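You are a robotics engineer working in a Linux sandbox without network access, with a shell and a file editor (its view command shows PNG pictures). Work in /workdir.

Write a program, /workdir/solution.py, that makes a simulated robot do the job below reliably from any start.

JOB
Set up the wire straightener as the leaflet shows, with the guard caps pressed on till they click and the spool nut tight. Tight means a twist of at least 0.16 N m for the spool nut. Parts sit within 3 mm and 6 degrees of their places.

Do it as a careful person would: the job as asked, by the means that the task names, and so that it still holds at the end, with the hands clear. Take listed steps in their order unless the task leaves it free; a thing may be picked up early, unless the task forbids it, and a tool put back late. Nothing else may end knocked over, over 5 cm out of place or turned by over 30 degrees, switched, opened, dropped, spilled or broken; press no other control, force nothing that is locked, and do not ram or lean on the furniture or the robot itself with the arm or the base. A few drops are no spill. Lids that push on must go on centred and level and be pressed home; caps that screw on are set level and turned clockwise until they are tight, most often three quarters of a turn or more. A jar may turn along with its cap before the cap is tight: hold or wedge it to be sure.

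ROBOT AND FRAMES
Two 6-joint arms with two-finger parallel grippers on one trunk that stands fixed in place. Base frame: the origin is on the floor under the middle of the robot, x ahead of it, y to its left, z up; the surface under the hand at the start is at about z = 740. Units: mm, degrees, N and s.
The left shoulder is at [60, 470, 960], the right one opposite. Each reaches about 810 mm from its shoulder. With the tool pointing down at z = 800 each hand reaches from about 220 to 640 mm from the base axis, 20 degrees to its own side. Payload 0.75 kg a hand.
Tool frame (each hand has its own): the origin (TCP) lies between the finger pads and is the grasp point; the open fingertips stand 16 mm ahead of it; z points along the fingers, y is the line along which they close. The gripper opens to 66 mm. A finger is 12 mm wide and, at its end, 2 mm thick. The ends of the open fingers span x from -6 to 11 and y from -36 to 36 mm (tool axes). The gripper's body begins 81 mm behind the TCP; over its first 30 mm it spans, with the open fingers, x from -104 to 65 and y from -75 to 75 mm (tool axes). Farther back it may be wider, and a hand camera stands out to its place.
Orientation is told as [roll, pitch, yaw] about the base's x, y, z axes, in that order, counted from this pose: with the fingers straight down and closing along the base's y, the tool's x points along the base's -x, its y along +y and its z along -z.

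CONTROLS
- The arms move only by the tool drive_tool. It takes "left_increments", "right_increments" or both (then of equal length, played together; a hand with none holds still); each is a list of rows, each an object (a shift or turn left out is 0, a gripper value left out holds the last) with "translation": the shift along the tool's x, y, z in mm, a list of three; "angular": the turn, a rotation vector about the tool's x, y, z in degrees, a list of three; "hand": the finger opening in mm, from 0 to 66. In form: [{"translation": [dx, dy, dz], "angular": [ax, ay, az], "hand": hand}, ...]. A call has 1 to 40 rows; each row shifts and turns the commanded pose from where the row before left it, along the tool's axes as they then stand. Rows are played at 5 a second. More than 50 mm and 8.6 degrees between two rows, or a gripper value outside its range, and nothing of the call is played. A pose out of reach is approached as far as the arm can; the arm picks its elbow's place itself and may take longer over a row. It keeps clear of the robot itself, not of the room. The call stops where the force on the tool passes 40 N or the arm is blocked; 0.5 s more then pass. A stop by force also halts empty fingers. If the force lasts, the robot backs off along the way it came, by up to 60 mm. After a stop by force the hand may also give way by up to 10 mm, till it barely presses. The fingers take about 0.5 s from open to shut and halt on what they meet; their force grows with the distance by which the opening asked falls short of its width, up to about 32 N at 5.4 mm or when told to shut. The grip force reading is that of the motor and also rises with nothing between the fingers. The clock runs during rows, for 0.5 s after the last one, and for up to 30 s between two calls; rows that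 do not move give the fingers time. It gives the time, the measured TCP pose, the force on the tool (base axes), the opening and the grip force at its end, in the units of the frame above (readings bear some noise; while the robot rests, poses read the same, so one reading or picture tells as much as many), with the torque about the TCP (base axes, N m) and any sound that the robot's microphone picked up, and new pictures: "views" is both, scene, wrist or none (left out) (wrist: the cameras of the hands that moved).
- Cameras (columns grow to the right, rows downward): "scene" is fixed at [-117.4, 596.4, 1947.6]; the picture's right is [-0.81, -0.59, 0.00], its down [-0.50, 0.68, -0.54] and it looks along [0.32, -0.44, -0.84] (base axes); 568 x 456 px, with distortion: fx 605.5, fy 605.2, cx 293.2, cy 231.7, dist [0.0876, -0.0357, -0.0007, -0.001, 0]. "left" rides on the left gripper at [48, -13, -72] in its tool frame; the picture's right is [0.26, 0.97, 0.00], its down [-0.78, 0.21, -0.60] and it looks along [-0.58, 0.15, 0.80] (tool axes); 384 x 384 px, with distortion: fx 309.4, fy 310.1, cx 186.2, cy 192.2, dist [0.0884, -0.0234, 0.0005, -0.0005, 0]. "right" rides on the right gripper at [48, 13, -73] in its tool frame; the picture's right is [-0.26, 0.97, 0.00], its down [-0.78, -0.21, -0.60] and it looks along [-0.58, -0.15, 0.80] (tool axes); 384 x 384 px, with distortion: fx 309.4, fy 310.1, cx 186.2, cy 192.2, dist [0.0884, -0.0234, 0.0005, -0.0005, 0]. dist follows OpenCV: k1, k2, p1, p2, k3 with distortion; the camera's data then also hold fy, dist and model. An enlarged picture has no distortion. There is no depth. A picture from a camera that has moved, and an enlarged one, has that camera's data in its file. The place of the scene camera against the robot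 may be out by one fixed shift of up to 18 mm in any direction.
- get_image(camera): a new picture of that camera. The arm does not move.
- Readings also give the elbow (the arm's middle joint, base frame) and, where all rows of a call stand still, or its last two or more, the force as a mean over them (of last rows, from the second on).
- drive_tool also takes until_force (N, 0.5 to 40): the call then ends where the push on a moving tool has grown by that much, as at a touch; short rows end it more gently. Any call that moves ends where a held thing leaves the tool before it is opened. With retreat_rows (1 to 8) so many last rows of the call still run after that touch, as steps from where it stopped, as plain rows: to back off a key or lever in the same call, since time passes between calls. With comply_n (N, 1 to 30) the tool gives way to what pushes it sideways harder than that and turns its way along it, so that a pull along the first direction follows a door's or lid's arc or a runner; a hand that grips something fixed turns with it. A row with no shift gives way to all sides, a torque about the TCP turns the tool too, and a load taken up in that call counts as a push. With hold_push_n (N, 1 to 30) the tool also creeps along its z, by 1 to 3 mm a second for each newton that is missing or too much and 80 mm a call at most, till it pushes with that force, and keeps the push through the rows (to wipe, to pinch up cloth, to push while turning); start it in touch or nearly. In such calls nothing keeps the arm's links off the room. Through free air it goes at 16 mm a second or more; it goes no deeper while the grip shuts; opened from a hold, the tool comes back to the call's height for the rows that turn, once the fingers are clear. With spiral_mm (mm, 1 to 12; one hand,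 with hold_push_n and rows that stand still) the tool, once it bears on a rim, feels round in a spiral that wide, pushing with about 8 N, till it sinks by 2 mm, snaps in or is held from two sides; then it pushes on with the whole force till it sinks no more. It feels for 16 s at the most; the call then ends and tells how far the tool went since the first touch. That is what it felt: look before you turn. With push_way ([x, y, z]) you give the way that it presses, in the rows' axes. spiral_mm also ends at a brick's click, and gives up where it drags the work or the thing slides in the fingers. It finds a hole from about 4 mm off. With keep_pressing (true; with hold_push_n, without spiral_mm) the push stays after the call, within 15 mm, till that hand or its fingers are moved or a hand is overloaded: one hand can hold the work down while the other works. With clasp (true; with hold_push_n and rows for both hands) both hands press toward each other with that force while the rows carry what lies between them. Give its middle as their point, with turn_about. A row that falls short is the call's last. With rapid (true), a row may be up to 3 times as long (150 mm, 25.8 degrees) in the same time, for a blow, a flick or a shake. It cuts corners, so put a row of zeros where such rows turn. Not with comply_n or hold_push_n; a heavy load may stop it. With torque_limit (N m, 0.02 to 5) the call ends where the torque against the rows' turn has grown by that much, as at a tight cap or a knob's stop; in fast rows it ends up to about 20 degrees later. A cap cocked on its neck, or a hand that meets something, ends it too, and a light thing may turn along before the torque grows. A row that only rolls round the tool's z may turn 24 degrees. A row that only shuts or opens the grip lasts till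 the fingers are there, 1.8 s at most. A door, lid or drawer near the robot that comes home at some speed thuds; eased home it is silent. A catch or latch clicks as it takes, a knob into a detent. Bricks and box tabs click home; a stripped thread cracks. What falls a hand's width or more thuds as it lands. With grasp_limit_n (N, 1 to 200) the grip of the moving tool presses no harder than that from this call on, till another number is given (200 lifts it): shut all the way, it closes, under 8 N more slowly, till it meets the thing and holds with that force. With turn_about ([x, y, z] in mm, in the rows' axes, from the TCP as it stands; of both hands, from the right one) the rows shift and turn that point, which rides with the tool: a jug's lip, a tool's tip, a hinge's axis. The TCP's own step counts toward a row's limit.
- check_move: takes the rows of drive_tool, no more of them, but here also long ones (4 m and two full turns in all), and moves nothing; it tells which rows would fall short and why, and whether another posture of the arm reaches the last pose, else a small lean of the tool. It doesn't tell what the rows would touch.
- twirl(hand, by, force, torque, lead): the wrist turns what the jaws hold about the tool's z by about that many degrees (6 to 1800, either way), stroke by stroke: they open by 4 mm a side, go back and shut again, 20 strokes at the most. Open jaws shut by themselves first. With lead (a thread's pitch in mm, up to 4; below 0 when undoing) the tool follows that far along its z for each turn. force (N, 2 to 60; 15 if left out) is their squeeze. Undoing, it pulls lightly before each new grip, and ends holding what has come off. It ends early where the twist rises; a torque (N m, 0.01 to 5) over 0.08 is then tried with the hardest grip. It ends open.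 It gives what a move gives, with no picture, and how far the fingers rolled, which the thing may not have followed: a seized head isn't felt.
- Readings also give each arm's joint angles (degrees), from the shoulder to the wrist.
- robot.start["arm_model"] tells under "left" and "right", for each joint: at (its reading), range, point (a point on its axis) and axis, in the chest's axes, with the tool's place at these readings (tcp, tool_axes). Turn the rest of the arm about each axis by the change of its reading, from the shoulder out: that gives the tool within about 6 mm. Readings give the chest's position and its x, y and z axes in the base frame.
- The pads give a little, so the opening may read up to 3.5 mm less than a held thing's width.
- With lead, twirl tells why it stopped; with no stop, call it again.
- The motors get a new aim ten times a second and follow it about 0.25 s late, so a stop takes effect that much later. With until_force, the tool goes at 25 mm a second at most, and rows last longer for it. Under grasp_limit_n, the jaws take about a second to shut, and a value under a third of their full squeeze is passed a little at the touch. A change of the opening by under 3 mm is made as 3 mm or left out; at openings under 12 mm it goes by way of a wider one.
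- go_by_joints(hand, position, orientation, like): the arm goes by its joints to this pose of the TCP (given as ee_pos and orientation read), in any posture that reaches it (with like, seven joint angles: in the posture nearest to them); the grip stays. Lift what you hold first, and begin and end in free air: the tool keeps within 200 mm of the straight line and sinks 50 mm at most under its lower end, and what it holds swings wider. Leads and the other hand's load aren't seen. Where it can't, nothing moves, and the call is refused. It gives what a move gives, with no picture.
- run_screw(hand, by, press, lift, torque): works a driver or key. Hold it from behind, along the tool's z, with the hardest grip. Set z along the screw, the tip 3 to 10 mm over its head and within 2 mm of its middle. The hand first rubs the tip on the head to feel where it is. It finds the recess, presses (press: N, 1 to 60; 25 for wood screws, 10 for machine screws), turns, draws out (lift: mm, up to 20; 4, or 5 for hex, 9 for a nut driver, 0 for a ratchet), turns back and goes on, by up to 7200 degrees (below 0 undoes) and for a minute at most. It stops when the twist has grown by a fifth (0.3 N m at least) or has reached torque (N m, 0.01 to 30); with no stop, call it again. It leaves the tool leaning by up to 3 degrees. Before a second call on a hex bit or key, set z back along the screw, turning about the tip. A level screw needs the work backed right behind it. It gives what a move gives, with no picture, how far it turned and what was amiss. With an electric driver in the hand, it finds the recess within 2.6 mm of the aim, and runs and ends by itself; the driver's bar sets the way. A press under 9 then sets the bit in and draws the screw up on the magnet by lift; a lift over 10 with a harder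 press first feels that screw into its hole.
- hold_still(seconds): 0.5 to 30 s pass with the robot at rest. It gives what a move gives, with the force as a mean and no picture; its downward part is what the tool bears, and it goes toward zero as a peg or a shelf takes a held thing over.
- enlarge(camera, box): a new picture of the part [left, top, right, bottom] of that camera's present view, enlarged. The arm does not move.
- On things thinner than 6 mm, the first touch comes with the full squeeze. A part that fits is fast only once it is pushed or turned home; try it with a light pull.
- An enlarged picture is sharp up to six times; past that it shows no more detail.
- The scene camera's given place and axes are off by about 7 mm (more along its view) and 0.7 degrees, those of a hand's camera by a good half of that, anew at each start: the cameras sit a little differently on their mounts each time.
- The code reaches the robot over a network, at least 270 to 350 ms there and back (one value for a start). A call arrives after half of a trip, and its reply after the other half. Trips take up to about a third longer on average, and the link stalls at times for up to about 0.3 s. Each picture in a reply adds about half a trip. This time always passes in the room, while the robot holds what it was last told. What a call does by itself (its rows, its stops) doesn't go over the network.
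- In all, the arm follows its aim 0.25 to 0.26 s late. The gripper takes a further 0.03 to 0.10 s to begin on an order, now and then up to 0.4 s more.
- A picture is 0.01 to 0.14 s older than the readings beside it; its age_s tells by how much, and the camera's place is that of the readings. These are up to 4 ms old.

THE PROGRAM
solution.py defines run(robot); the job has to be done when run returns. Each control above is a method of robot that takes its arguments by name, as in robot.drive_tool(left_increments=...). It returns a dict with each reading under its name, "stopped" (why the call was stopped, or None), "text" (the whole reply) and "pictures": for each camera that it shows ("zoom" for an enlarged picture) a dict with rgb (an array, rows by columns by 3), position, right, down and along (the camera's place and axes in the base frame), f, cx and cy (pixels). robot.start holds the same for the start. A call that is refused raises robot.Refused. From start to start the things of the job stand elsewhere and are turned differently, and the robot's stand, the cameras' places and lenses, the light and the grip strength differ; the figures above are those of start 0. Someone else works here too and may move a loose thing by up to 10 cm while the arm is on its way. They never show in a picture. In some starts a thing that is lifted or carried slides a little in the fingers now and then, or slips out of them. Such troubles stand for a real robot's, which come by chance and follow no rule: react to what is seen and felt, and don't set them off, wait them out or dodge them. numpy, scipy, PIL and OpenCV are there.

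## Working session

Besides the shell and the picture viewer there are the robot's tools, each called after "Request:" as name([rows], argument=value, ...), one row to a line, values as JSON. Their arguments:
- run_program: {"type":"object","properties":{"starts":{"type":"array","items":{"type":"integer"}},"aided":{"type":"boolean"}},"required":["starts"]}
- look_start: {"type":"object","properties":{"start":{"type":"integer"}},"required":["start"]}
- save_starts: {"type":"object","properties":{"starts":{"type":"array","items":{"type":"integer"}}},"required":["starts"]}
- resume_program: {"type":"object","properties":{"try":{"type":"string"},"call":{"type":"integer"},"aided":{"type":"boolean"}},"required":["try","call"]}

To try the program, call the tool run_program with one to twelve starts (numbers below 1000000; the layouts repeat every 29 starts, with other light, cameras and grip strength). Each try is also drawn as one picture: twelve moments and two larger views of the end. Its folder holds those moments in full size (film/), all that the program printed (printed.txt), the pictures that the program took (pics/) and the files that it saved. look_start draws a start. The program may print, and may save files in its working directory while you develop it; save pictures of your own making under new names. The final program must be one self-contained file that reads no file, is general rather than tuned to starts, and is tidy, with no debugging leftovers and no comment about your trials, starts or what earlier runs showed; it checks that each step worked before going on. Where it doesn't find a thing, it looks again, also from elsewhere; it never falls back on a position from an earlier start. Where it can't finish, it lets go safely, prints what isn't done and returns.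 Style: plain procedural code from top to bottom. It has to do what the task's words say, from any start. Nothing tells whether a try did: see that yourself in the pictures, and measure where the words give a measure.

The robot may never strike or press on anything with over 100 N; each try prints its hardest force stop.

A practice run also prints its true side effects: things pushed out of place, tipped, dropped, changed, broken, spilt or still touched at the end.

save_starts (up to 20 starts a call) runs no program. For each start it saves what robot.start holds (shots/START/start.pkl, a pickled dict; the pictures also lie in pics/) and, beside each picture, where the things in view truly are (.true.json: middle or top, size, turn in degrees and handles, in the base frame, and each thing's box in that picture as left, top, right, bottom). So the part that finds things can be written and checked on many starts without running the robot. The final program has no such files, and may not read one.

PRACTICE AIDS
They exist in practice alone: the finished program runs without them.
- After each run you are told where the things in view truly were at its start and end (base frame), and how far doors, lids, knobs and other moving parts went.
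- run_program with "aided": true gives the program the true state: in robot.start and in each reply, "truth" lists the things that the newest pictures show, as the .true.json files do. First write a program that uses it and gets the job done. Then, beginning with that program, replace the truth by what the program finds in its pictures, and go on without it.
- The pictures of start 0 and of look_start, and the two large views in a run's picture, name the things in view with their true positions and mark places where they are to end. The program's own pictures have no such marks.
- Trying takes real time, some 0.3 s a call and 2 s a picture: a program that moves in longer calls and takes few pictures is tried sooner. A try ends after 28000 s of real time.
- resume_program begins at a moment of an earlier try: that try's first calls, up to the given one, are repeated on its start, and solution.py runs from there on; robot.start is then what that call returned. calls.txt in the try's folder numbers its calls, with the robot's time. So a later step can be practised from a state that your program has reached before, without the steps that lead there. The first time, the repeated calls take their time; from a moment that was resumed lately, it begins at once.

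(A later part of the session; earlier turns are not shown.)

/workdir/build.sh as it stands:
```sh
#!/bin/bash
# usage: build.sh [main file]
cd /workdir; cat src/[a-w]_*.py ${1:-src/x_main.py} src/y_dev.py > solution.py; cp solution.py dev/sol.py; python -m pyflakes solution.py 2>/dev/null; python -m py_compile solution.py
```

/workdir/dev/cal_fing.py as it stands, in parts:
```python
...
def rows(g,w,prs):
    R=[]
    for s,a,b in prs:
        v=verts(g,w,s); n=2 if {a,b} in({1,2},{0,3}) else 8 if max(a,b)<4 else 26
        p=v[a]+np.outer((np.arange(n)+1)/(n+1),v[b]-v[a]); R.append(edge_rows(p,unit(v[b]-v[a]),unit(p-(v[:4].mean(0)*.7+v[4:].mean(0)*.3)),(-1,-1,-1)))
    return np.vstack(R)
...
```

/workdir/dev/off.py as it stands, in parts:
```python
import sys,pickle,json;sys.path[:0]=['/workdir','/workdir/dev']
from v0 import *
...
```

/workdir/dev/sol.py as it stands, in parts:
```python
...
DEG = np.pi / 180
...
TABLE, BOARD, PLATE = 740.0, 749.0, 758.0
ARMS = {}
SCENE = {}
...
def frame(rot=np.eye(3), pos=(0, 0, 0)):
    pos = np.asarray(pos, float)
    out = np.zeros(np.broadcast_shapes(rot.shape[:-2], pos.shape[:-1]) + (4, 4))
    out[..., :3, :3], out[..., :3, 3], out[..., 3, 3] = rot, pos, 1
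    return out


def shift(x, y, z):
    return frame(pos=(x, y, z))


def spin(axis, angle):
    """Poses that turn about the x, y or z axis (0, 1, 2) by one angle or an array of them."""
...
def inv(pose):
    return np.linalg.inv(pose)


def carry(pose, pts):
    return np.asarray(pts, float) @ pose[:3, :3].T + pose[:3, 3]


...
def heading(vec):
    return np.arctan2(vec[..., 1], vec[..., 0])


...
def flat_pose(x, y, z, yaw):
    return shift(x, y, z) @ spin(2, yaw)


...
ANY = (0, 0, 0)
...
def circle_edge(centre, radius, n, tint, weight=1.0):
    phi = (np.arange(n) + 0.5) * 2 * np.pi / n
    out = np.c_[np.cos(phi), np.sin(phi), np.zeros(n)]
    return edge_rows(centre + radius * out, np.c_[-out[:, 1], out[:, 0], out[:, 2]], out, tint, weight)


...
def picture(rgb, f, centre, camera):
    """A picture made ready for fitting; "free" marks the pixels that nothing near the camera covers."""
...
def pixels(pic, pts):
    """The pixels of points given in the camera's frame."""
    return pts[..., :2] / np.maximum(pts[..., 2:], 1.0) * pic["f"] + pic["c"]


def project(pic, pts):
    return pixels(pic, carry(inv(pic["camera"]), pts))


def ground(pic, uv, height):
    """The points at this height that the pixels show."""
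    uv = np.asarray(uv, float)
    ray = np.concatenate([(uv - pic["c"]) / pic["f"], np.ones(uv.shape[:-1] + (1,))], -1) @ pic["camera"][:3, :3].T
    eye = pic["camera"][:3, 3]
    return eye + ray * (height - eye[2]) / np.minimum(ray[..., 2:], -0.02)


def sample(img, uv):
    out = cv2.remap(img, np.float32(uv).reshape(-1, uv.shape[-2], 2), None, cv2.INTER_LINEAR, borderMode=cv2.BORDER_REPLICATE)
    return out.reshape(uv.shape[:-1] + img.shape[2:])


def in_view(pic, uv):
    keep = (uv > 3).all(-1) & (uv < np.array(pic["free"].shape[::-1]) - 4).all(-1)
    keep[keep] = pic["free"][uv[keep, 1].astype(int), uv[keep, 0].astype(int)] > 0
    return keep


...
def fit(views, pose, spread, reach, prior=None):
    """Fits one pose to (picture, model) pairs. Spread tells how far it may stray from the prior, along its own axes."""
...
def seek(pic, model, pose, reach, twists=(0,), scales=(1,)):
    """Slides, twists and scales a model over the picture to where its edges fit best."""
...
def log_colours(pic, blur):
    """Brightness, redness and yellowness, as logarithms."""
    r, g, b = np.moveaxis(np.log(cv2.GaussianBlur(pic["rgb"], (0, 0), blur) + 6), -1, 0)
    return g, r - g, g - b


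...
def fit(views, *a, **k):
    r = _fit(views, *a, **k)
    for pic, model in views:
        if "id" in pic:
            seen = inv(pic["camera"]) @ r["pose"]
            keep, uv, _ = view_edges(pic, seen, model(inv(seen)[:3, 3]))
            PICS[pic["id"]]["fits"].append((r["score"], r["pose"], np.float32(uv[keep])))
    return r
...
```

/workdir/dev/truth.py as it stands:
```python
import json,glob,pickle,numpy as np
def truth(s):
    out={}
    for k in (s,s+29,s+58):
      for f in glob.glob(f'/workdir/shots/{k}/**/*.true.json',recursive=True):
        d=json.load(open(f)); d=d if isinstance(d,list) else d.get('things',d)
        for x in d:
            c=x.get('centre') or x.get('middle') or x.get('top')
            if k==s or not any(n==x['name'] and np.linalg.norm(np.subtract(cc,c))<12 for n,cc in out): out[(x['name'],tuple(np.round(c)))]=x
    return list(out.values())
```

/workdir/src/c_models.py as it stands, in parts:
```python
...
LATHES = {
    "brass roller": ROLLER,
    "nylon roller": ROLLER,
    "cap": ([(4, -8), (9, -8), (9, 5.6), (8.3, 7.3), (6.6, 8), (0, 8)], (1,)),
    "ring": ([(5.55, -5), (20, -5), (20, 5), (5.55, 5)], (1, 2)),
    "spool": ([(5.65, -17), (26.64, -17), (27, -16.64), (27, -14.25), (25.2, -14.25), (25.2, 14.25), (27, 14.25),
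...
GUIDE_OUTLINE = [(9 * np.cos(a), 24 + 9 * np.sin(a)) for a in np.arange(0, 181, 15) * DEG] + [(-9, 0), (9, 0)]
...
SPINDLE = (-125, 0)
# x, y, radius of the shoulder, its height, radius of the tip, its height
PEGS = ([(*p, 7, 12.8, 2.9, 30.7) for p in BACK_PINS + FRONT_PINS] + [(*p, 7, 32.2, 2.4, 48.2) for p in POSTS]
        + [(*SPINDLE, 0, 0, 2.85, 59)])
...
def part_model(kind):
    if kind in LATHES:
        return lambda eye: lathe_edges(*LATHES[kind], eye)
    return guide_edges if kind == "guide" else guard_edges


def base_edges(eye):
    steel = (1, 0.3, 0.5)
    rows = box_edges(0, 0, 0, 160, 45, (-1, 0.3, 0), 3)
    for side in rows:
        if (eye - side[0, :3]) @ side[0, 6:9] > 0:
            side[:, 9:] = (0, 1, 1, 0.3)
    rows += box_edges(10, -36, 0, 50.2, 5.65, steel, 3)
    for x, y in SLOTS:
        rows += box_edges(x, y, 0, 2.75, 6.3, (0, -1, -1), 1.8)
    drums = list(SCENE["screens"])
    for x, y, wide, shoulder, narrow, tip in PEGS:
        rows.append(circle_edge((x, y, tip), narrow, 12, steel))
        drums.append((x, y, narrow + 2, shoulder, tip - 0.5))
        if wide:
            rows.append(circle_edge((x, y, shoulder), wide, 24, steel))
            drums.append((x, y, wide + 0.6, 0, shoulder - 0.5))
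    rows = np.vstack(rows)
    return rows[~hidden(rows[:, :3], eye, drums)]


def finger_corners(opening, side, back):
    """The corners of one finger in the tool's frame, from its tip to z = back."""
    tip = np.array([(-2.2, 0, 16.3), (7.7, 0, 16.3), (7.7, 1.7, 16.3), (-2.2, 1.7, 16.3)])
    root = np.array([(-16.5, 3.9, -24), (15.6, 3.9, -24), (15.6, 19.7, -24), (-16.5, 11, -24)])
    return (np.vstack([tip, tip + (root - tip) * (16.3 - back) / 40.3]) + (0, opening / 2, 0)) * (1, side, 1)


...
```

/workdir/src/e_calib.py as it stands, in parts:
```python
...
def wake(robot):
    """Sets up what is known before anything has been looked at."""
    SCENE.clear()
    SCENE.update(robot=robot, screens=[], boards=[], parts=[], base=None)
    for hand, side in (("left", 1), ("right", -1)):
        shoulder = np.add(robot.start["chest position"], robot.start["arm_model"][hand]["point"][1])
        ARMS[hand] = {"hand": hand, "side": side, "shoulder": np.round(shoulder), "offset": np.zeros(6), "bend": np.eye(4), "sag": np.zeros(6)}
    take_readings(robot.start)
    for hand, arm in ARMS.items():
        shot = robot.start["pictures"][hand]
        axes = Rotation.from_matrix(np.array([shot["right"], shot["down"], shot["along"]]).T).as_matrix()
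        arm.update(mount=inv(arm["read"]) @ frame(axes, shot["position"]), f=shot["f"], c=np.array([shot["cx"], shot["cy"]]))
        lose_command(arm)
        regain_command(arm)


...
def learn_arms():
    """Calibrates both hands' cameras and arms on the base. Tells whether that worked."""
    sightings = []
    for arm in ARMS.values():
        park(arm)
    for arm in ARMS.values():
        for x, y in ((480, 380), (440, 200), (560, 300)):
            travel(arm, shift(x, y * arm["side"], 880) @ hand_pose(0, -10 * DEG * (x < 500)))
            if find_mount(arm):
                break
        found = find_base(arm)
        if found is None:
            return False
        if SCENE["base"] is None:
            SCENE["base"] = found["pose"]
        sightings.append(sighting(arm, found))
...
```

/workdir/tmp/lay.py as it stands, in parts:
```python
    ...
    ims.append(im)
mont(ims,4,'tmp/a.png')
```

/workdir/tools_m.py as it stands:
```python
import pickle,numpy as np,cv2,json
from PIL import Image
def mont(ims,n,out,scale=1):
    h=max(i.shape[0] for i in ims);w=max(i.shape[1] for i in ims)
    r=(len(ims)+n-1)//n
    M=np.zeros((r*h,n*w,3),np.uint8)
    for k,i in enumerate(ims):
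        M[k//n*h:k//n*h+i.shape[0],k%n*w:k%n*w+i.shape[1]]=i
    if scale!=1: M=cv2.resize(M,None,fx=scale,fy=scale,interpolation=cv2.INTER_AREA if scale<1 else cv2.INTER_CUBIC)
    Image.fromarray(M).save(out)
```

```bash
cd /workdir && grep "zero" runs/010_start25/trace.txt | cut -c1-100; for s in 25 19; do grep "grip\|drag\|base\|STOP" runs/010_start$s/trace.txt | cut -c1-170; done
```

```text
[51 103] zero 1 [-1.26 -1.35 -0.73] [1.5 1.1 4.9]
[52 104] zero 1 [-1.36 -1.16 -0.43] [2.1 1.6 5.8]
[53 105] zero 1 [-1.06 -1.06 -0.23] [2.5 1.3 5. ]
[54 106] zero 1 [-0.96 -0.96 -0.03] [1.6 1.3 5.7]
[55 107] zero 1 [-0.65 -0.86  0.16] [0.5 0.5 4.9]
[56 108] zero 1 [-0.45 -0.77  0.36] [1.1 1.4 4.4]
[57 109] zero 0 [-0.35 -0.67  0.56] [0.  0.3 3.8]
[58 111] zero 0 [-0.25 -0.77  0.74] [-0.3  0.6  3.7]
[59 112] zero 0 [-0.05 -0.77  0.94] [-0.2 -0.8  3.7]
[60 114] zero 4 [ 0.05 -0.67  1.14] [-1.  -0.1  4. ]
[61 115] zero 4 [ 0.16 -0.47  1.44] [-1.   1.   3.6]
[62 117] zero 4 [ 0.26 -0.37  1.63] [-0.3  0.4  2.7]
[63 119] zero 4 [ 0.36 -0.37  1.73] [-1.7  0.4  2.5]
[66 124] zero 1 [-3.03 -1.05 -1.46] [2.4 0.8 4.4]
[67 125] zero 1 [-2.92 -0.86 -1.46] [2.3 0.2 4.9]
[68 126] zero 1 [-2.72 -0.76 -1.06] [0.7 0.3 3.6]
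[69 127] zero 1 [-2.42 -0.76 -0.07] [4.3 2.  3.2]
[70 128] zero 1 [-2.22 -0.66  0.23] [3.7 1.4 3.8]
[71 129] zero 1 [-2.21 -0.46  0.33] [2.4 1.9 3.7]
[72 131] zero 0 [-2.11 -0.37  0.71] [2.5 0.4 4. ]
[73 132] zero 0 [-1.6  -0.27  1.01] [1.7 1.  3.4]
[74 133] zero 0 [-1.5  -0.17  1.4 ] [1.6 0.8 3.5]
[75 135] zero 4 [-1.6  -0.07  1.5 ] [0.8 0.7 2.3]
[76 137] zero 4 [-1.5   0.03  1.8 ] [0.1 0.  3. ]
[77 138] zero 4 [-1.19  0.12  2.38] [0.2 0.3 1.9]
[78 140] zero 4 [-1.09  0.22  2.58] [ 1.  -0.2  2.2]
[79 143] grip left (104, -18, 20) [372.25  27.82 778.  ] [ 0.18 -0.98  0.  ]
[85 154] STOPPED drive_tool stopped in row 4 (left hand): the force on the tool passed its limit at 40 N (the readings are from after the stop); the commanded pose is now
[85 154] drag [-0.09 -0.94 -2.67] [-2.9  4.   0.2] 13.9 29.6
[92 164] base [478.05  27.59 759.01] -169.199763947974
[93 168] grip left (104, -18, 20) [372.44  25.81 778.57] [-0.98 -0.19 -0.  ]
[98 178] drag [-0.41  3.04 -2.01] [ 22.9 -23.4 -13.4] 13.8 29.7
[99 180] drag [-2.9   7.1  -2.13] [ 24.4 -21.1 -13.8] 13.8 30.2
[100 183] drag [-9.34 12.88 -1.63] [ 26.9 -17.6 -12.9] 13.8 29.9
[105 189] base [467.45  33.31 759.98] -171.59253657583375
[79 141] grip right (-125, 0, 14) [333.86 -52.2  772.  ] [-0.23 -0.97 -0.  ]
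[84 150] drag [ -3.49 -12.04  -0.47] [ 12.8  21.6 -11.3] 9.8 33.3
[85 152] drag [ -8.9  -29.14  -0.33] [ 11.5  19.7 -13.1] 9.8 32.1
[86 153] drag [-12.78 -46.63  -0.49] [11.2 18.7 -9.5] 9.8 32.5
[87 155] drag [-15.95 -64.32  -0.37] [ 11.7  20.3 -12.8] 9.6 33.3
[88 157] drag [-17.53 -83.23  -0.15] [ 13.8  18.  -16.1] 9.6 32.8
[89 158] drag [ -18.84 -100.53   -0.16] [ 14.2  16.9 -13.3] 9.8 33.2
[90 160] drag [ -20.39 -118.79    0.04] [ 16.8  16.9 -15.6] 9.8 32.7
[95 167] base [ 437.61 -143.49  757.97] 12.63894478217104
[96 173] grip right (-125, 0, 14) [ 315.65 -170.89  771.95] [-0.98 -0.22 -0.  ]
[101 184] drag [-3.94 -5.34  0.03] [ 19.5  15.9 -16. ] 9.8 32.5
[102 186] drag [-15.28 -13.33   0.16] [ 22.3  11.6 -16.9] 9.8 33.4
[103 188] drag [-30.44 -18.02   0.64] [ 21.    8.5 -14.8] 9.8 33.0
[110 199] base [ 407.16 -157.1   758.36] 14.589541405081809
```

View /workdir/runs/010_start19/film.png

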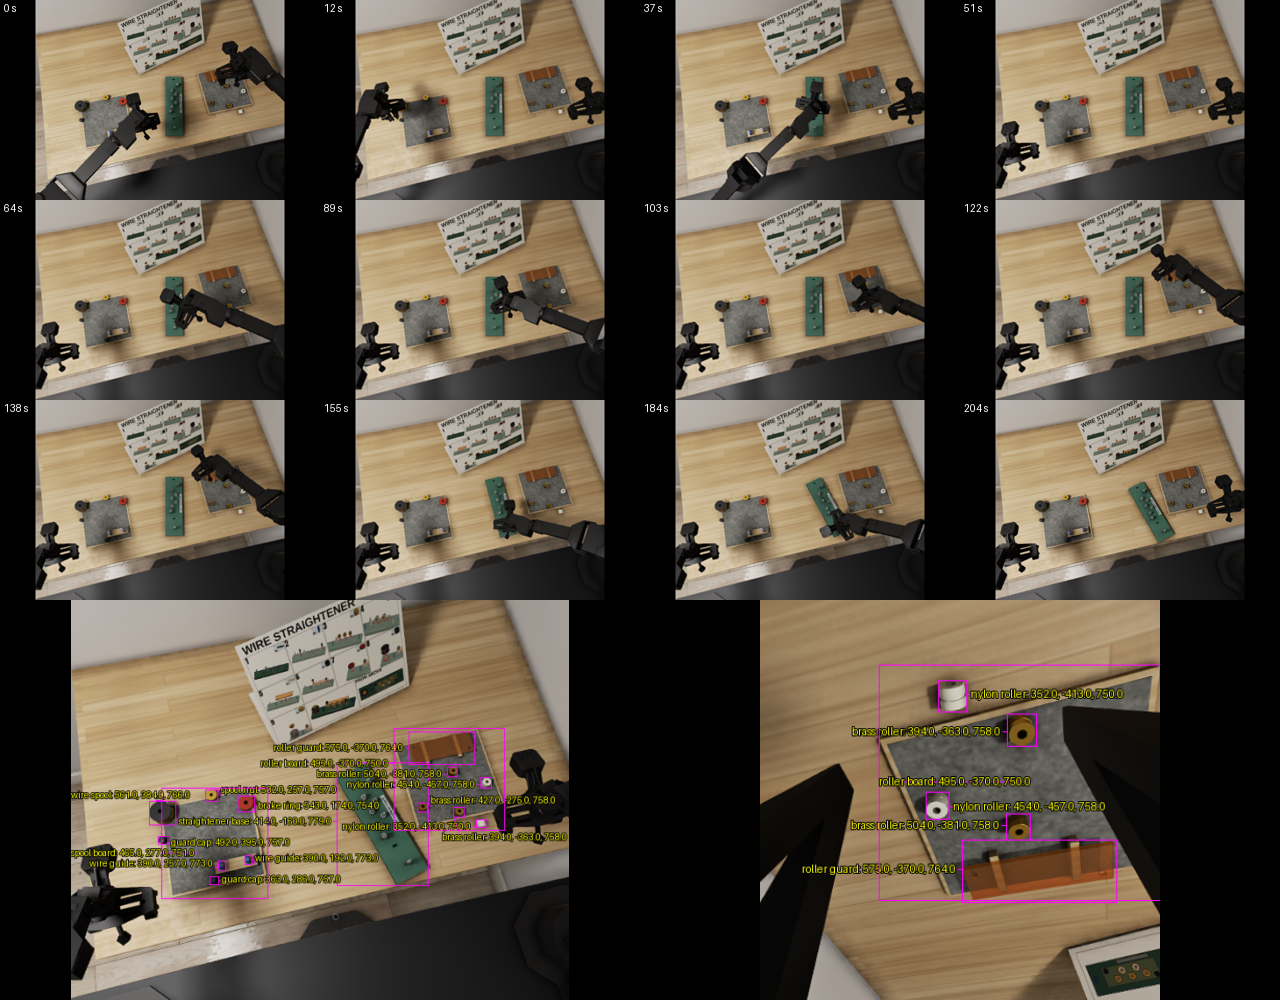

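```bash
cd /workdir
cat > dev/ol.py <<'E'
import sys;sys.path[:0]=['/workdir/dev','/workdir']
from sol import *
import sol
from tools_m import mont
from truth import truth
np.set_printoptions(precision=2, suppress=True, linewidth=200)
def load(run):
    D=pickle.load(open(f'/workdir/runs/{run}/log.pkl','rb')); ARMS.clear();ARMS.update(D['arms']); SCENE.clear();SCENE.update(D['scene']); return D
def topic(p):
    pic=picture(p['rgb'],p['f'],p['c'],p['camera']); pic['free']=np.unpackbits(p['free'])[:384*384].reshape(384,384).copy(); return pic
def ortho(pics,x0=180,x1=900,y0=-620,y1=620,k=.6,z=745):
    X,Y=np.meshgrid(np.arange(x1,x0,-1/k),np.arange(y1,y0,-1/k),indexing='ij'); P=np.stack([X,Y,X*0+z],-1); out=np.zeros(X.shape+(3,),np.uint8); best=np.full(X.shape,1e9)
    for p in pics:
        uv=project(p,P); d=np.linalg.norm(P-p['camera'][:3,3],axis=-1); ok=in_view(p,uv)&(d<best)&(carry(inv(p['camera']),P)[...,2]>50)
        out[ok]=sample(p['rgb'],uv)[ok]; best[ok]=d[ok]
    return out,lambda x,y:(int((y1-y)*k),int((x1-x)*k))
def show(p,s=1,which=None,gam=.8,label=''):
    im=cv2.resize(np.uint8((p['rgb']/255)**gam*255),None,fx=s,fy=s,interpolation=cv2.INTER_CUBIC)
    if p['fits']:
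        sc,_,uv=max(p['fits'],key=lambda f:f[0]) if which is None else p['fits'][which]; label+=' %.2f'%sc
        for u in uv: cv2.circle(im,tuple(np.int32((u*s+(s-1)/2)*16)),12,(255,0,255),-1,cv2.LINE_AA,4)
    cv2.putText(im,f"c{p['call']} {p['hand'][0]}{label}",(3,13),0,.45,(0,255,0),1); return im
E
cat > tmp/p.py <<'E'
from ol import *
ims=[]
for s in (8,17,3,0,25,11):
    D=load(f'009_start{s}'); im,P=ortho([topic(p) for p in D['pics'][-10:]])
    for x in truth(s): cv2.circle(im,P(*x['centre'][:2]),2,(255,0,255),-1)
    for x in range(200,900,100): cv2.putText(im,str(x),(0,P(x,0)[1]+4),0,.4,(0,255,0),1)
    ims.append(im)
mont(ims,2,'tmp/a.png')
E
PYTHONPATH=dev python tmp/p.py
```

```text
Traceback (most recent call last):
  File "/workdir/tmp/p.py", line 1, in <module>
    from ol import *
  File "/workdir/dev/ol.py", line 2, in <module>
    from sol import *
  File "/workdir/dev/sol.py", line 5, in <module>
    import cv2
ModuleNotFoundError: No module named 'cv2'
```

View /workdir/tmp/a.png

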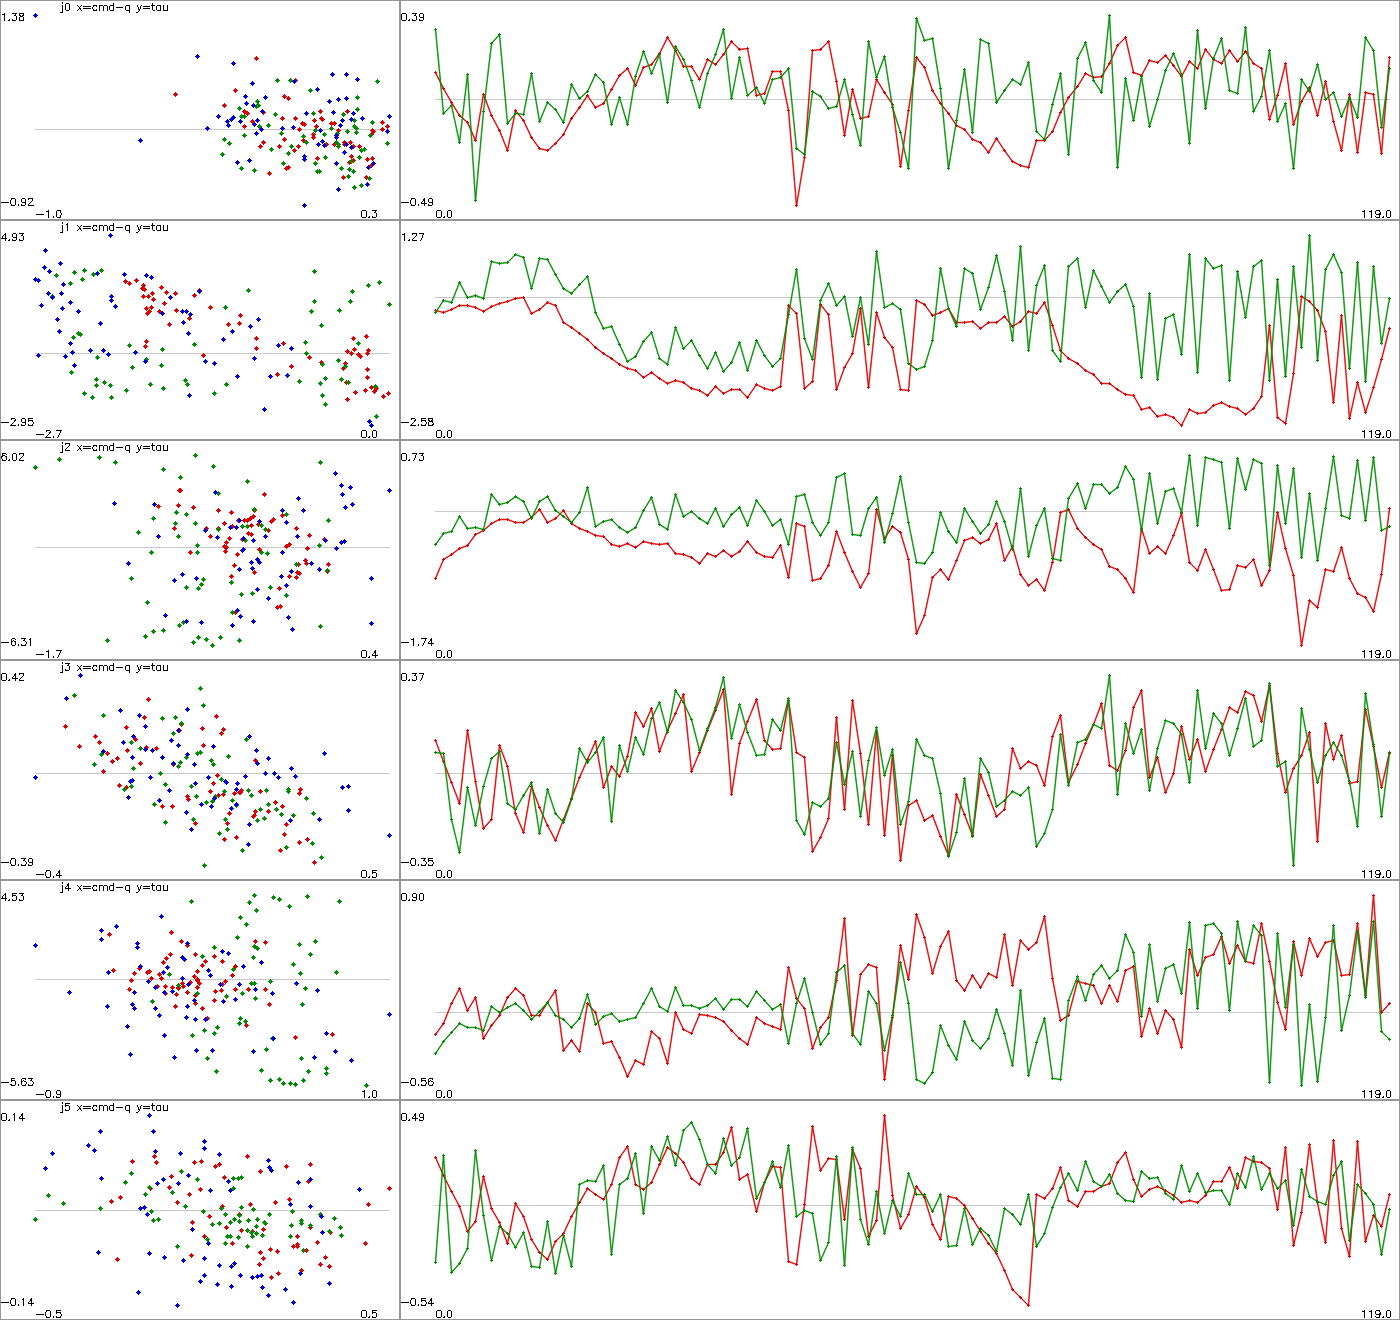

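```bash
cd /workdir && cat > py <<'E'
#!/bin/bash
cd /workdir; rm -f tmp/a.png; PYTHONPATH=$PYTHONPATH:/workdir/dev exec python "$@"
E
chmod +x py; ./py tmp/p.py
```

```text
(no output)
```

View /workdir/tmp/a.png

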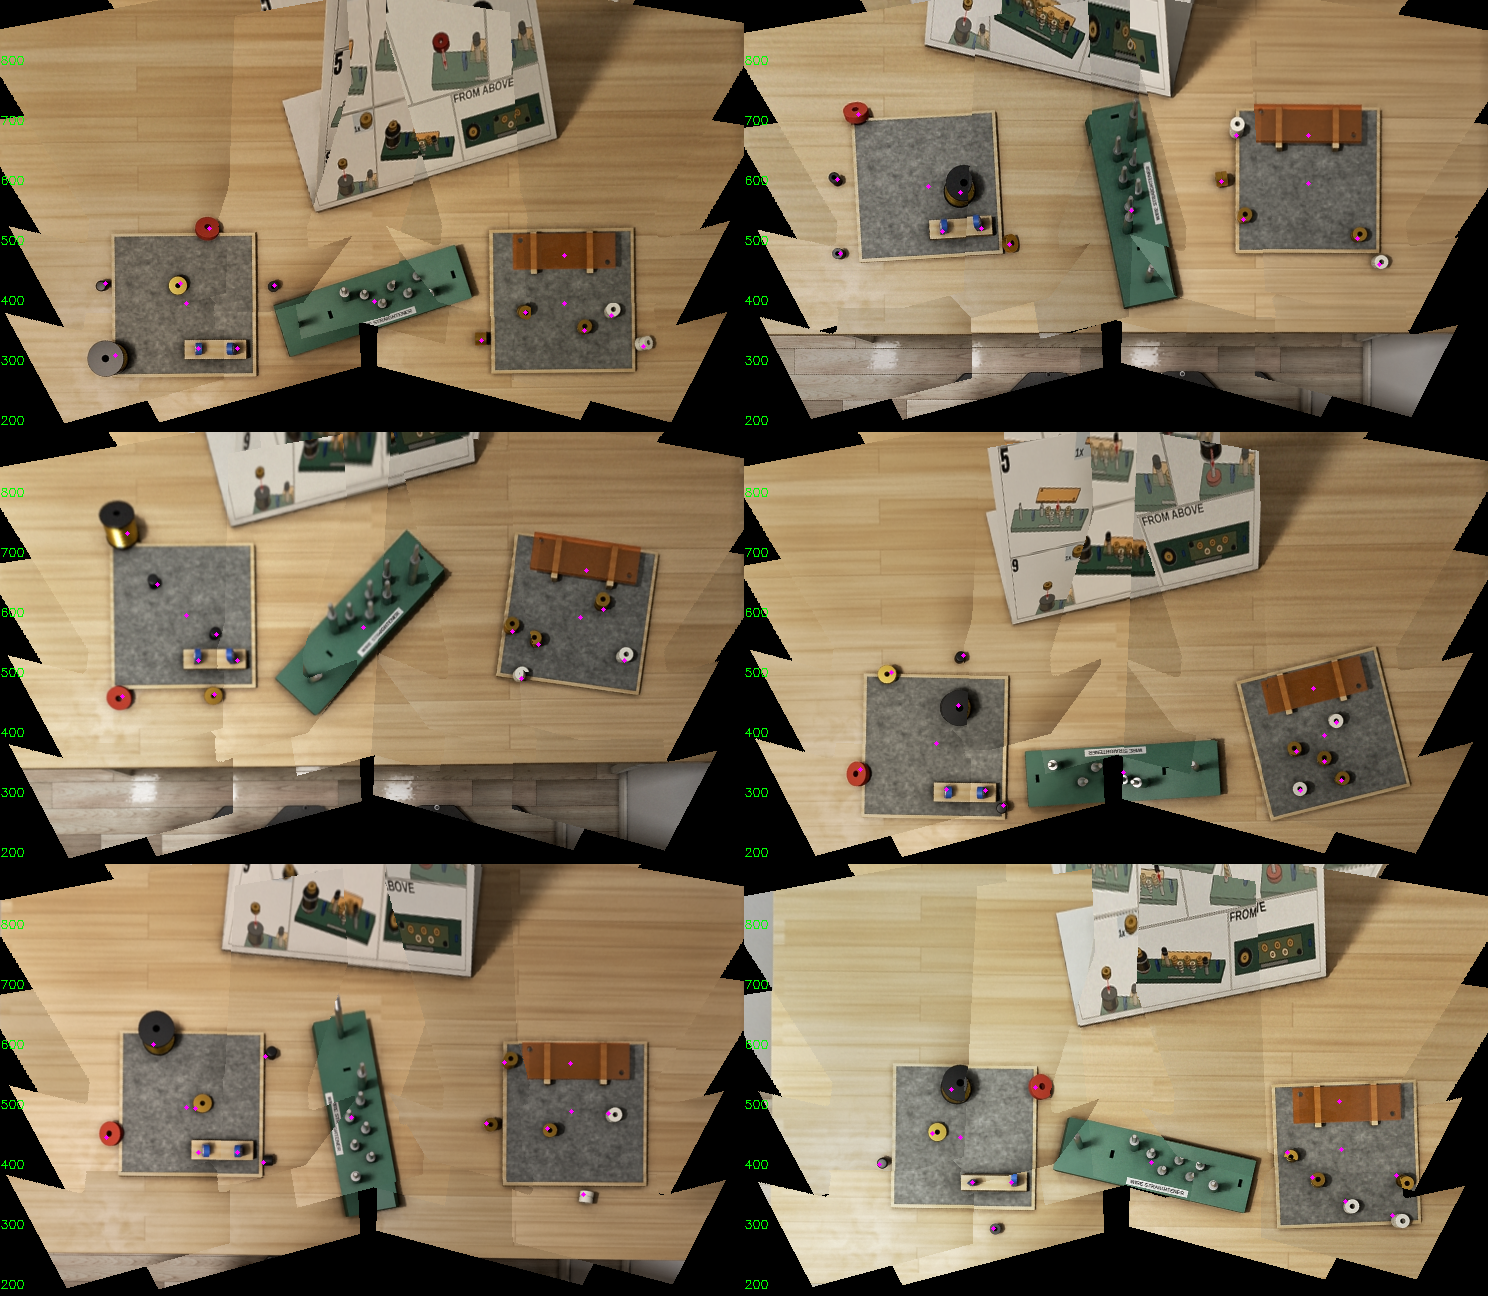

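```bash
cd /workdir; cat > tmp/p.py <<'E'
from ol import *
from collections import defaultdict
S=defaultdict(list)
for s in (8,17,3,0,25,11):
    D=load(f'009_start{s}')
    for p in D['pics'][-10:]:
        pic=topic(p); C=np.stack(log_colours(pic,1),-1); w=(pic['free']>0)&(C[...,2]>.15)&(C[...,2]<.7)&(C[...,1]>.03)&(C[...,1]<.4); W=np.median(C[w],0); S['wood'].append(W)
        for x in truth(s):
            n=x['name']; c=np.array(x['centre']); r=x['size'][0]/2
            if 'base' in n: continue
            if 'board' in n: c=c+[0,30,0]; r=25
            if n=='roller guard': r=15
            if 'guide' in n: c=c+[0,0,12];r=8
            uv=project(pic,c[None]); rp=r*pic['f']/np.linalg.norm(c-pic['camera'][:3,3])
            if not in_view(pic,uv+np.array([[1,1],[1,-1],[-1,1],[-1,-1]])*(rp+4)).all(): continue
            Y,X=np.mgrid[:384,:384]; m=np.hypot(X-uv[0,0],Y-uv[0,1])<rp*1.1; v=C[m]-[W[0],0,0]
            key={'brass':v[:,2],'nut':v[:,2],'nylon':v[:,0]-v[:,2],'brake':v[:,1],'wire spool':-v[:,0]-v[:,2],'cap':-v[:,0]-v[:,2],'guide':-v[:,2]}
            k=[a for b,a in key.items() if b in n]
            S[n if 'board' not in n else 'felt'].append(v[np.argsort(k[0])[int(len(v)*.55):int(len(v)*.75)]].mean(0) if k else np.median(v,0))
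for n,v in S.items(): print('%-13s'%n,len(v),*np.percentile(v,[0,10,50,90,100],axis=0).T)
E
./py tmp/p.py
```

```text
wood          60 [4.76 4.87 5.05 5.23 5.34] [0.07 0.12 0.17 0.2  0.22] [0.21 0.25 0.31 0.36 0.39]
brake ring    11 [-1.13 -1.09 -1.02 -0.9  -0.88] [0.98 0.98 0.99 1.11 1.12] [0.28 0.28 0.33 0.41 0.42]
wire guide    31 [-1.25 -1.05 -0.65 -0.36 -0.14] [-0.58 -0.46 -0.22 -0.05  0.14] [-0.64 -0.59 -0.4  -0.24  0.15]
spool nut     18 [-0.77 -0.68 -0.2   0.17  0.32] [0.01 0.06 0.22 0.33 0.42] [0.06 0.28 0.83 1.05 1.3 ]
guard cap     30 [-2.04 -1.76 -1.46 -1.13 -0.35] [0.   0.01 0.1  0.17 0.28] [0.02 0.03 0.14 0.22 0.39]
felt          34 [-0.52 -0.44 -0.36 -0.29 -0.25] [0.   0.01 0.02 0.04 0.08] [0.05 0.06 0.07 0.1  0.13]
wire spool    15 [-1.46 -1.46 -1.21 -0.71 -0.44] [-0.01 -0.    0.04  0.1   0.16] [-0.    0.    0.03  0.15  0.33]
brass roller  41 [-0.97 -0.83 -0.67 -0.49  0.4 ] [0.16 0.31 0.32 0.37 0.43] [0.7  0.88 0.98 1.15 1.33]
nylon roller  22 [-0.22 -0.01  0.27  0.39  0.45] [0.02 0.03 0.04 0.07 0.1 ] [0.07 0.07 0.09 0.13 0.18]
roller guard  18 [-0.82 -0.77 -0.69 -0.65 -0.58] [0.49 0.49 0.51 0.55 0.61] [0.6  0.61 0.65 0.87 1.09]
```

```bash
cd /workdir && python - <<'E'
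import re
s=open('src/c_models.py').read()
s=s.replace('''# x, y, radius of the shoulder''','''# radius round the z axis, lowest and highest z, width in the grip, height of the grip
SIZES = {"brass roller": (11, -9, 9, 22, 0), "nylon roller": (11, -9, 9, 22, 0), "cap": (9, -8, 8, 18, 0), "ring": (20, -5, 5, 40, 0),
         "spool": (27, -17, 17, 54, 4), "nut": (14.2, -8, 8, 28.4, 3), "guide": (9, -11, 33, 18, 18), "guard": (88, -3, 3, 56, 0)}
EITHER_WAY_UP = ("brass roller", "nylon roller", "ring", "spool")
# x, y, radius of the shoulder''')
s=s.replace('''def base_edges(eye):''','''def part_points(kind):
    """Points on the outside of a part that span it."""
    if kind in LATHES:
        return np.vstack([circle_edge((0, 0, z), r, 16, ANY)[:, :3] for r, z in LATHES[kind][0][1:-1]])
    if kind == "guard":
        return np.array([(x, y, z) for x in np.linspace(-84, 84, 9) for y in (-28, 28) for z in (-3, 3)])
    return np.array([(x, y, z) for x in (-4, 4) for y, z in GUIDE_OUTLINE] + [(x, y, -11) for x in (-2.5, 2.5) for y in (-6, 6)])


def base_edges(eye):''')
s+='''

def hand_points(opening):
    """Points on the fingers, the camera, the gripper's body and the wrist, in the tool's frame."""
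    pts = []
    for side in (1, -1):
        for back in (16.3, 11, 5, -3, -12, -24, -40, -60):
            corners = finger_corners(opening, side, back)[4:]
            pts += [corners, (corners[2:3] + corners[3:]) / 2]
    for xs, half, z in (((30, 66), 32, -64), ((-25, 25), 75, -81), ((-104, -65), 45, -97), ((-135, -45, 60), 50, -150), ((-55, 55), 55, -210)):
        pts.append([(x, y, z) for x in xs for y in np.linspace(-half, half, 5)])
    return np.vstack(pts)
'''
open('src/c_models.py','w').write(s)
E
cat > src/f_survey.py <<'E'


# ---------------------------------------------------------------- finding things
# An obstacle is an upright block with rounded corners: x, y, yaw, half length, half width, rounding, top.

MAP_CORNER, MAP_STEP, MAP_SHAPE = np.array([150.0, -640.0]), 2.0, (640, 400)
LEANS = {"brass roller": (30, 90), "nylon roller": (30, 90), "cap": (30, 90, 150), "ring": (22,), "spool": (14, 90), "nut": (20, 50, 160)}


def block(pose, x, y, hx, hy, rounding, top):
    return (*carry(pose, (x, y, 0))[:2], heading(pose[:, 0]), hx, hy, rounding, top)


def level_gap(pts, blocks):
    """How far points are from each block's outline, seen from above; below zero inside."""
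    x, y, yaw, hx, hy, rounding, _ = np.array(blocks, np.float32).T
    dx, dy = np.float32(pts[..., :1]) - x, np.float32(pts[..., 1:2]) - y
    a, b = np.abs(dx * np.cos(yaw) + dy * np.sin(yaw)) - hx, np.abs(dy * np.cos(yaw) - dx * np.sin(yaw)) - hy
    return np.hypot(np.maximum(a, 0), np.maximum(b, 0)) + np.minimum(np.maximum(a, b), 0) - rounding


def part_block(part):
    pose = part["pose"]
    pts = carry(pose, part_points(part["kind"]))
    if part["kind"] in LATHES and abs(pose[2, 2]) > 0.8:
        return block(pose, 0, 0, 0, 0, np.linalg.norm(pts[:, :2] - pose[:2, 3], axis=1).max(), pts[:, 2].max())
    (x, y), size, angle = cv2.minAreaRect(np.float32(pts[:, :2]))
    return x, y, angle * DEG, size[0] / 2, size[1] / 2, 0, pts[:, 2].max()


def floors():
    """The level tops that a part may lie on."""
    return ([block(board, 0, 0, 120, 120, 0, BOARD) for board in SCENE["boards"]] + [block(SCENE["base"], 0, 0, 160, 45, 0, PLATE)])


def obstacles(without=None):
    base = SCENE["base"]
    out = floors() + SCENE["fixtures"] + [part_block(part) for part in SCENE["parts"] if part is not without]
    for x, y, wide, shoulder, _, tip in PEGS:
        out += [block(base, x, y, 0, 0, wide, PLATE + shoulder), block(base, x, y, 0, 0, 5, PLATE + tip)]
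    return out


def floor_under(point):
    tops = floors()
    return max([TABLE] + [top[6] for top, outside in zip(tops, level_gap(point, tops)) if outside < 0])


def top_view(pics):
    """The colours of the table from above, cell by cell from the nearest picture, and the cells' places."""
    cols, rows = np.meshgrid(np.arange(MAP_SHAPE[1]), np.arange(MAP_SHAPE[0]))
    cells = np.dstack([MAP_CORNER[0] + cols * MAP_STEP, MAP_CORNER[1] + rows * MAP_STEP, np.full(MAP_SHAPE, BOARD)])
    colours, nearest = np.zeros(cells.shape, np.float32), np.full(MAP_SHAPE, np.inf)
    for pic in pics:
        seen = carry(inv(pic["camera"]), cells)
        uv, far = pixels(pic, seen), np.linalg.norm(seen, axis=2)
        use = in_view(pic, uv) & (seen[..., 2] > 50) & (far < nearest)
        layers = np.dstack(log_colours(pic, 1))
        wood = (pic["free"] > 0) & (layers[..., 2] > 0.2) & (layers[..., 2] < 0.6)
        layers[..., 0] -= np.median(layers[..., 0][wood]) if wood.any() else 5
        colours[use], nearest[use] = sample(layers, uv)[use], far[use]
    return cells, colours, np.isfinite(nearest)


def find_board(cells, felt, known, side):
    """The pose of the square of felt on one side of the table, or None."""
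    vote = np.float32(np.where(felt, 1, -1) * known)
    middle = (MAP_SHAPE[1] / 2, MAP_SHAPE[0] / 2)
    best, most = None, 0.45 * 114 ** 2
    for angle in np.arange(-44, 45, 1.0):
        warp = cv2.getRotationMatrix2D(middle, angle, 1) + [(0, 0, 120), (0, 0, 0)]
        turned = cv2.warpAffine(vote * (cells[..., 1] * side > 0), warp, (MAP_SHAPE[1] + 240, MAP_SHAPE[0]))
        score = 2 * cv2.boxFilter(turned, -1, (114, 114), normalize=False) - cv2.boxFilter(turned, -1, (124, 124), normalize=False)
        _, peak, _, spot = cv2.minMaxLoc(score)
        if peak > most:
            cell = cv2.invertAffineTransform(warp) @ (spot[0] - 0.5, spot[1] - 0.5, 1)
            best, most = flat_pose(*(MAP_CORNER + cell * MAP_STEP), BOARD, angle * DEG), peak
    return best


def map_table(pics):
    """Finds the boards with their rack and rails, the leaflet, and the bare table. Tells whether both boards were seen."""
    cells, colours, known = top_view(pics)
    bright, red, yellow = np.moveaxis(colours, -1, 0)
    grey = known & (np.abs(red) < 0.13) & (np.abs(yellow - 0.05) < 0.13)
    boards = [find_board(cells, grey & (bright < -0.12), known, side) for side in (1, -1)]
    if any(board is None for board in boards):
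        return False
    SCENE["boards"] = boards
    fixtures = [block(boards[0], -75, -52.5, 17, 60, 0, 763), (400, boards[1][1, 3] - 500, 0, 900, 200, 0, 2000)]
    fixtures += [block(boards[1], 80, y, 41, 6, 0, 761) for y in (-42, 42)]
    front = min(board[0, 3] for board in boards)
    paper = grey & (bright > -0.6) & (level_gap(cells, floors()).min(2) > 15) & (cells[..., 0] > front) & (np.abs(cells[..., 1]) < 420)
    _, labels, stats, _ = cv2.connectedComponentsWithStats(cv2.morphologyEx(np.uint8(paper), cv2.MORPH_OPEN, np.ones((4, 4), np.uint8)))
    leaflet = cells[np.isin(labels, 1 + np.flatnonzero(stats[1:, 4] > 900))]
    for y in np.unique(leaflet[:, 1] // 40) * 40 + 20:
        foot = leaflet[np.abs(leaflet[:, 1] - y) <= 20, 0].min()
        fixtures += [(foot + 200 + back, y, 0, 200, 20, 0, top) for back, top in ((0, 860), (30, 1015))]
    wood = known & (yellow > 0.17) & (yellow - 1.2 * red < 0.35) & (red > 0.02) & (cells[..., 0] > front - 200)
    room = cv2.distanceTransform(cv2.medianBlur(np.uint8(wood), 7), cv2.DIST_L2, 5) * MAP_STEP
    SCENE.update(fixtures=fixtures, spots=cells[::8, ::8][room[::8, ::8] > 36] - (0, 0, BOARD - TABLE))
    return True


def tinted(pic, kind, blur=1.0):
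    """The pixels that have the colour of this kind of part."""
    bright, red, yellow = log_colours(pic, blur)
    if kind in ("nylon roller", "cap", "spool"):
        tone = bright - yellow if kind == "nylon roller" else bright + np.maximum(red, 0)
        small = np.uint8(cv2.resize(np.where(pic["free"] > 0, tone, np.median(tone[pic["free"] > 0])), (48, 48), interpolation=cv2.INTER_AREA) * 40)
        tone = tone - cv2.resize(cv2.medianBlur(small, 31 if kind == "spool" else 15), tone.shape[::-1]) / 40
        mask = (tone > 0.28) & (yellow < 0.2) if kind == "nylon roller" else (tone < -0.6) & (yellow < 0.35) & (yellow > -0.2) & (red > -0.2)
        mask |= (kind == "spool") & (yellow - 1.2 * red > 0.38)
    elif kind == "guard":
        mask = (red > 0.4) & (red < 0.8) & (yellow > 0.45) & (yellow - 1.2 * red < 0.38)
    else:
        mask = yellow < -0.25 if kind == "guide" else red > 0.8 if kind == "ring" else yellow - 1.2 * red > 0.38
    return np.uint8(mask & (pic["free"] > 0))


def blobs(pic, kind):
    """The places where a picture shows a patch with the colour and about the size of this kind of part."""
    mask = cv2.morphologyEx(tinted(pic, kind), cv2.MORPH_OPEN, np.ones((3, 3), np.uint8))
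    join = 21 if kind == "guard" else 5
    count, labels = cv2.connectedComponents(cv2.morphologyEx(mask, cv2.MORPH_CLOSE, np.ones((join, join), np.uint8)))
    width = SIZES[kind][3]
    height = {"guide": 780, "guard": 765, "spool": 770}.get(kind, 757)
    found = []
    for label in range(1, count):
        uv = np.argwhere(labels == label)[:, ::-1]
        place = ground(pic, uv.mean(0), height)
        scale = carry(inv(pic["camera"]), place)[2] / pic["f"]
        short, long = np.sort(cv2.minAreaRect(np.float32(uv))[1]) * scale
        area = len(uv) * scale ** 2 / width ** 2
        shaped = area > 1 and short < 100 if kind == "guard" else 0.3 < area < 3 and short > 0.4 * width and long < 2.6 * width
        whole = in_view(pic, np.vstack([uv + step for step in ((3, 0), (-3, 0), (0, 3), (0, -3))])).all()
        if shaped and 150 < place[0] < 900 and abs(place[1]) < 640:
            found.append({"place": place, "whole": whole, "spread": ground(pic, uv, height)})
    return found


def resting(kind, rot, place):
    """The pose of a part that is turned so and lies on whatever is under the place."""
    return frame(rot[:3, :3], (place[0], place[1], floor_under(place) - carry(rot, part_points(kind))[:, 2].min()))


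def guesses(kind, blob):
    """The poses in which the part may be lying where a blob was seen."""
    place = blob["place"]
    if kind == "guard":
        (x, y), size, angle = cv2.minAreaRect(np.float32(blob["spread"][:, :2]))
        pose = flat_pose(x, y, 764, angle * DEG + (size[1] > size[0]) * np.pi / 2)
        return [pose @ shift(along * max(0, 168 - max(size)) / 2, 0, dz) for along in (-1, 0, 1) for dz in (0, -16)]
    if kind == "guide":
        flat = [resting(kind, spin(2, yaw) @ spin(1, np.pi / 2) @ shift(0, 0, -16), place) @ shift(0, 0, -16) for yaw in np.arange(12) * 30 * DEG]
        return [flat_pose(place[0], place[1], 761, yaw) for yaw in np.arange(9) * 20 * DEG] + flat
    rots = [np.eye(4)] + [spin(0, np.pi)] * (kind not in EITHER_WAY_UP)
    for lean in LEANS[kind]:
        yaws = np.arange(0, 180 if kind in EITHER_WAY_UP else 360, 22.5) if lean == 90 else np.arange(0, 360, 45 if lean > 20 else 72)
        rots += [spin(2, yaw * DEG) @ spin(1, lean * DEG) for yaw in yaws]
    return [resting(kind, rot, place) for rot in rots]


def overlap(pic, mask, kind, pose):
    """How well a part's outline at this pose agrees with the patch of its colour, from 0 to 1."""
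    shape = np.zeros_like(mask)
    cv2.fillConvexPoly(shape, cv2.convexHull(np.int32(project(pic, carry(pose, part_points(kind)[:30 if kind == "guide" else None])))), 1)
    shape &= pic["free"]
    near = cv2.dilate(shape, np.ones((25, 25), np.uint8))
    return (shape & mask).sum() / max((shape | (mask & near)).sum(), 1)


def read_part(kind, pics, poses):
    """The best fit of a part to pictures of it, starting from each of these poses."""
    model, pic = part_model(kind), pics[0]
    masks = [tinted(shot, kind, 2) for shot in pics]
    reach = 10 * pic["f"] / np.linalg.norm(poses[0][:3, 3] - pic["camera"][:3, 3])
    fits = [fit([(shot, model) for shot in pics], seek(pic, model, pose, reach), [6, 6, 6, 0.2, 0.2, 0.2], 12) for pose in poses]
    for found in fits:
        found["overlap"] = np.mean([overlap(shot, mask, kind, found["pose"]) for shot, mask in zip(pics, masks)])
        found["worth"] = found["score"] + 0.4 * found["overlap"]
    return max(fits, key=lambda found: found["worth"])
E
python - <<'E'
s=open('/workdir/src/e_calib.py').read()
s=s.replace('boards=[], parts=[], base=None','boards=[], fixtures=[], parts=[], base=None').replace('((480, 380), (440, 200), (560, 300))','((470, 380), (420, 250), (480, 450))').replace('-10 * DEG * (x < 500)','-10 * DEG')
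open('/workdir/src/e_calib.py','w').write(s)
E
./build.sh tmp/m2.py; cat > tmp/p.py <<'E'
from ol import *
import time
ims=[]
NM={'brass roller':'brass roller','nylon roller':'nylon roller','cap':'guard cap','ring':'brake ring','spool':'wire spool','nut':'spool nut','guide':'wire guide','guard':'roller guard'}
for s in (8,17,3,0,25,11):
    D=load(f'009_start{s}'); pics=[topic(p) for p in D['pics'][-10:]]; im,P=ortho(pics); T=truth(s)
    t=time.time(); map_table(pics); t=time.time()-t
    print(s,round(t,1),[(b[:2,3].round(),round(heading(b[:,0])/DEG)) for b in SCENE['boards']],[(x['centre'][:2],x['yaw']+90) for x in T if 'board' in x['name']])
    for b in floors()+SCENE['fixtures']: cv2.polylines(im,[np.int32([P(*carry(flat_pose(b[0],b[1],0,b[2]),(i*b[3],j*b[4],0))[:2]) for i,j in((1,1),(1,-1),(-1,-1),(-1,1))])],True,(0,255,255),1)
    for p in SCENE['spots']: cv2.circle(im,P(*p[:2]),0,(0,0,255),-1)
    o=[]
    for k,n in NM.items():
        B=[b for p in pics for b in blobs(p,k)]; tt=[np.array(x['centre']) for x in T if x['name']==n]
        hit=[sum(np.linalg.norm((b['place']-c)[:2])<(20 if k!='guard' else 60) for b in B) for c in tt]
        F=[b for b in B if min(np.linalg.norm((b['place']-c)[:2]) for c in tt)>(20 if k!='guard' else 60) and level_gap(b['place'],SCENE['fixtures'][4:]).min()>0]
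        for b in F: cv2.putText(im,k[:2] if k!='guard' else 'G',P(*b['place'][:2]),0,.4,(255,0,255),1)
        o.append(f"{k[:5]}{''.join(map(str,hit))}+{len(F)}")
    print('   ',*o)
    ims.append(im)
mont(ims,2,'tmp/a.png')
E
./py tmp/p.py
```

```text
8 2.3 [(array([391., 315.]), 0), (array([ 399., -315.]), 0)] [([395.0, -320.0], 0.0), ([395.0, 310.0], 0.0)]
    brass323+5 nylon21+7 cap32+11 ring4+0 spool0+5 nut3+9 guide22+0 guard4+0
17 2.1 [(array([589., 315.]), 3), (array([ 599., -317.]), 0)] [([595.0, -320.0], 0.0), ([589.0, 313.0], 3.0)]
    brass333+9 nylon42+7 cap22+25 ring2+0 spool4+7 nut3+14 guide43+0 guard5+0
3 1.9 [(array([593., 315.]), 0), (array([ 596., -341.]), -8)] [([595.0, 310.0], 0.0), ([591.0, -347.0], -8.0)]
    brass444+7 nylon33+10 cap44+27 ring3+0 spool2+15 nut3+14 guide43+0 guard4+0
0 1.9 [(array([376., 302.]), -1), (array([ 398., -344.]), 14)] [([381.0, 299.0], -2.0), ([394.0, -347.0], 13.0)]
    brass332+7 nylon23+9 cap41+12 ring2+0 spool4+5 nut3+11 guide22+0 guard4+0
25 1.8 [(array([500., 302.]), -1), (array([ 483., -337.]), 0)] [([488.0, -332.0], 1.0), ([495.0, 310.0], 0.0)]
    brass444+9 nylon33+8 cap23+22 ring2+0 spool3+13 nut4+17 guide44+0 guard4+0
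11 1.8 [(array([445., 253.]), -1), (array([ 416., -382.]), 2)] [([424.0, -376.0], 3.0), ([445.0, 260.0], 0.0)]
    brass241+6 nylon12+9 cap32+7 ring3+0 spool4+5 nut3+11 guide22+0 guard3+0
```

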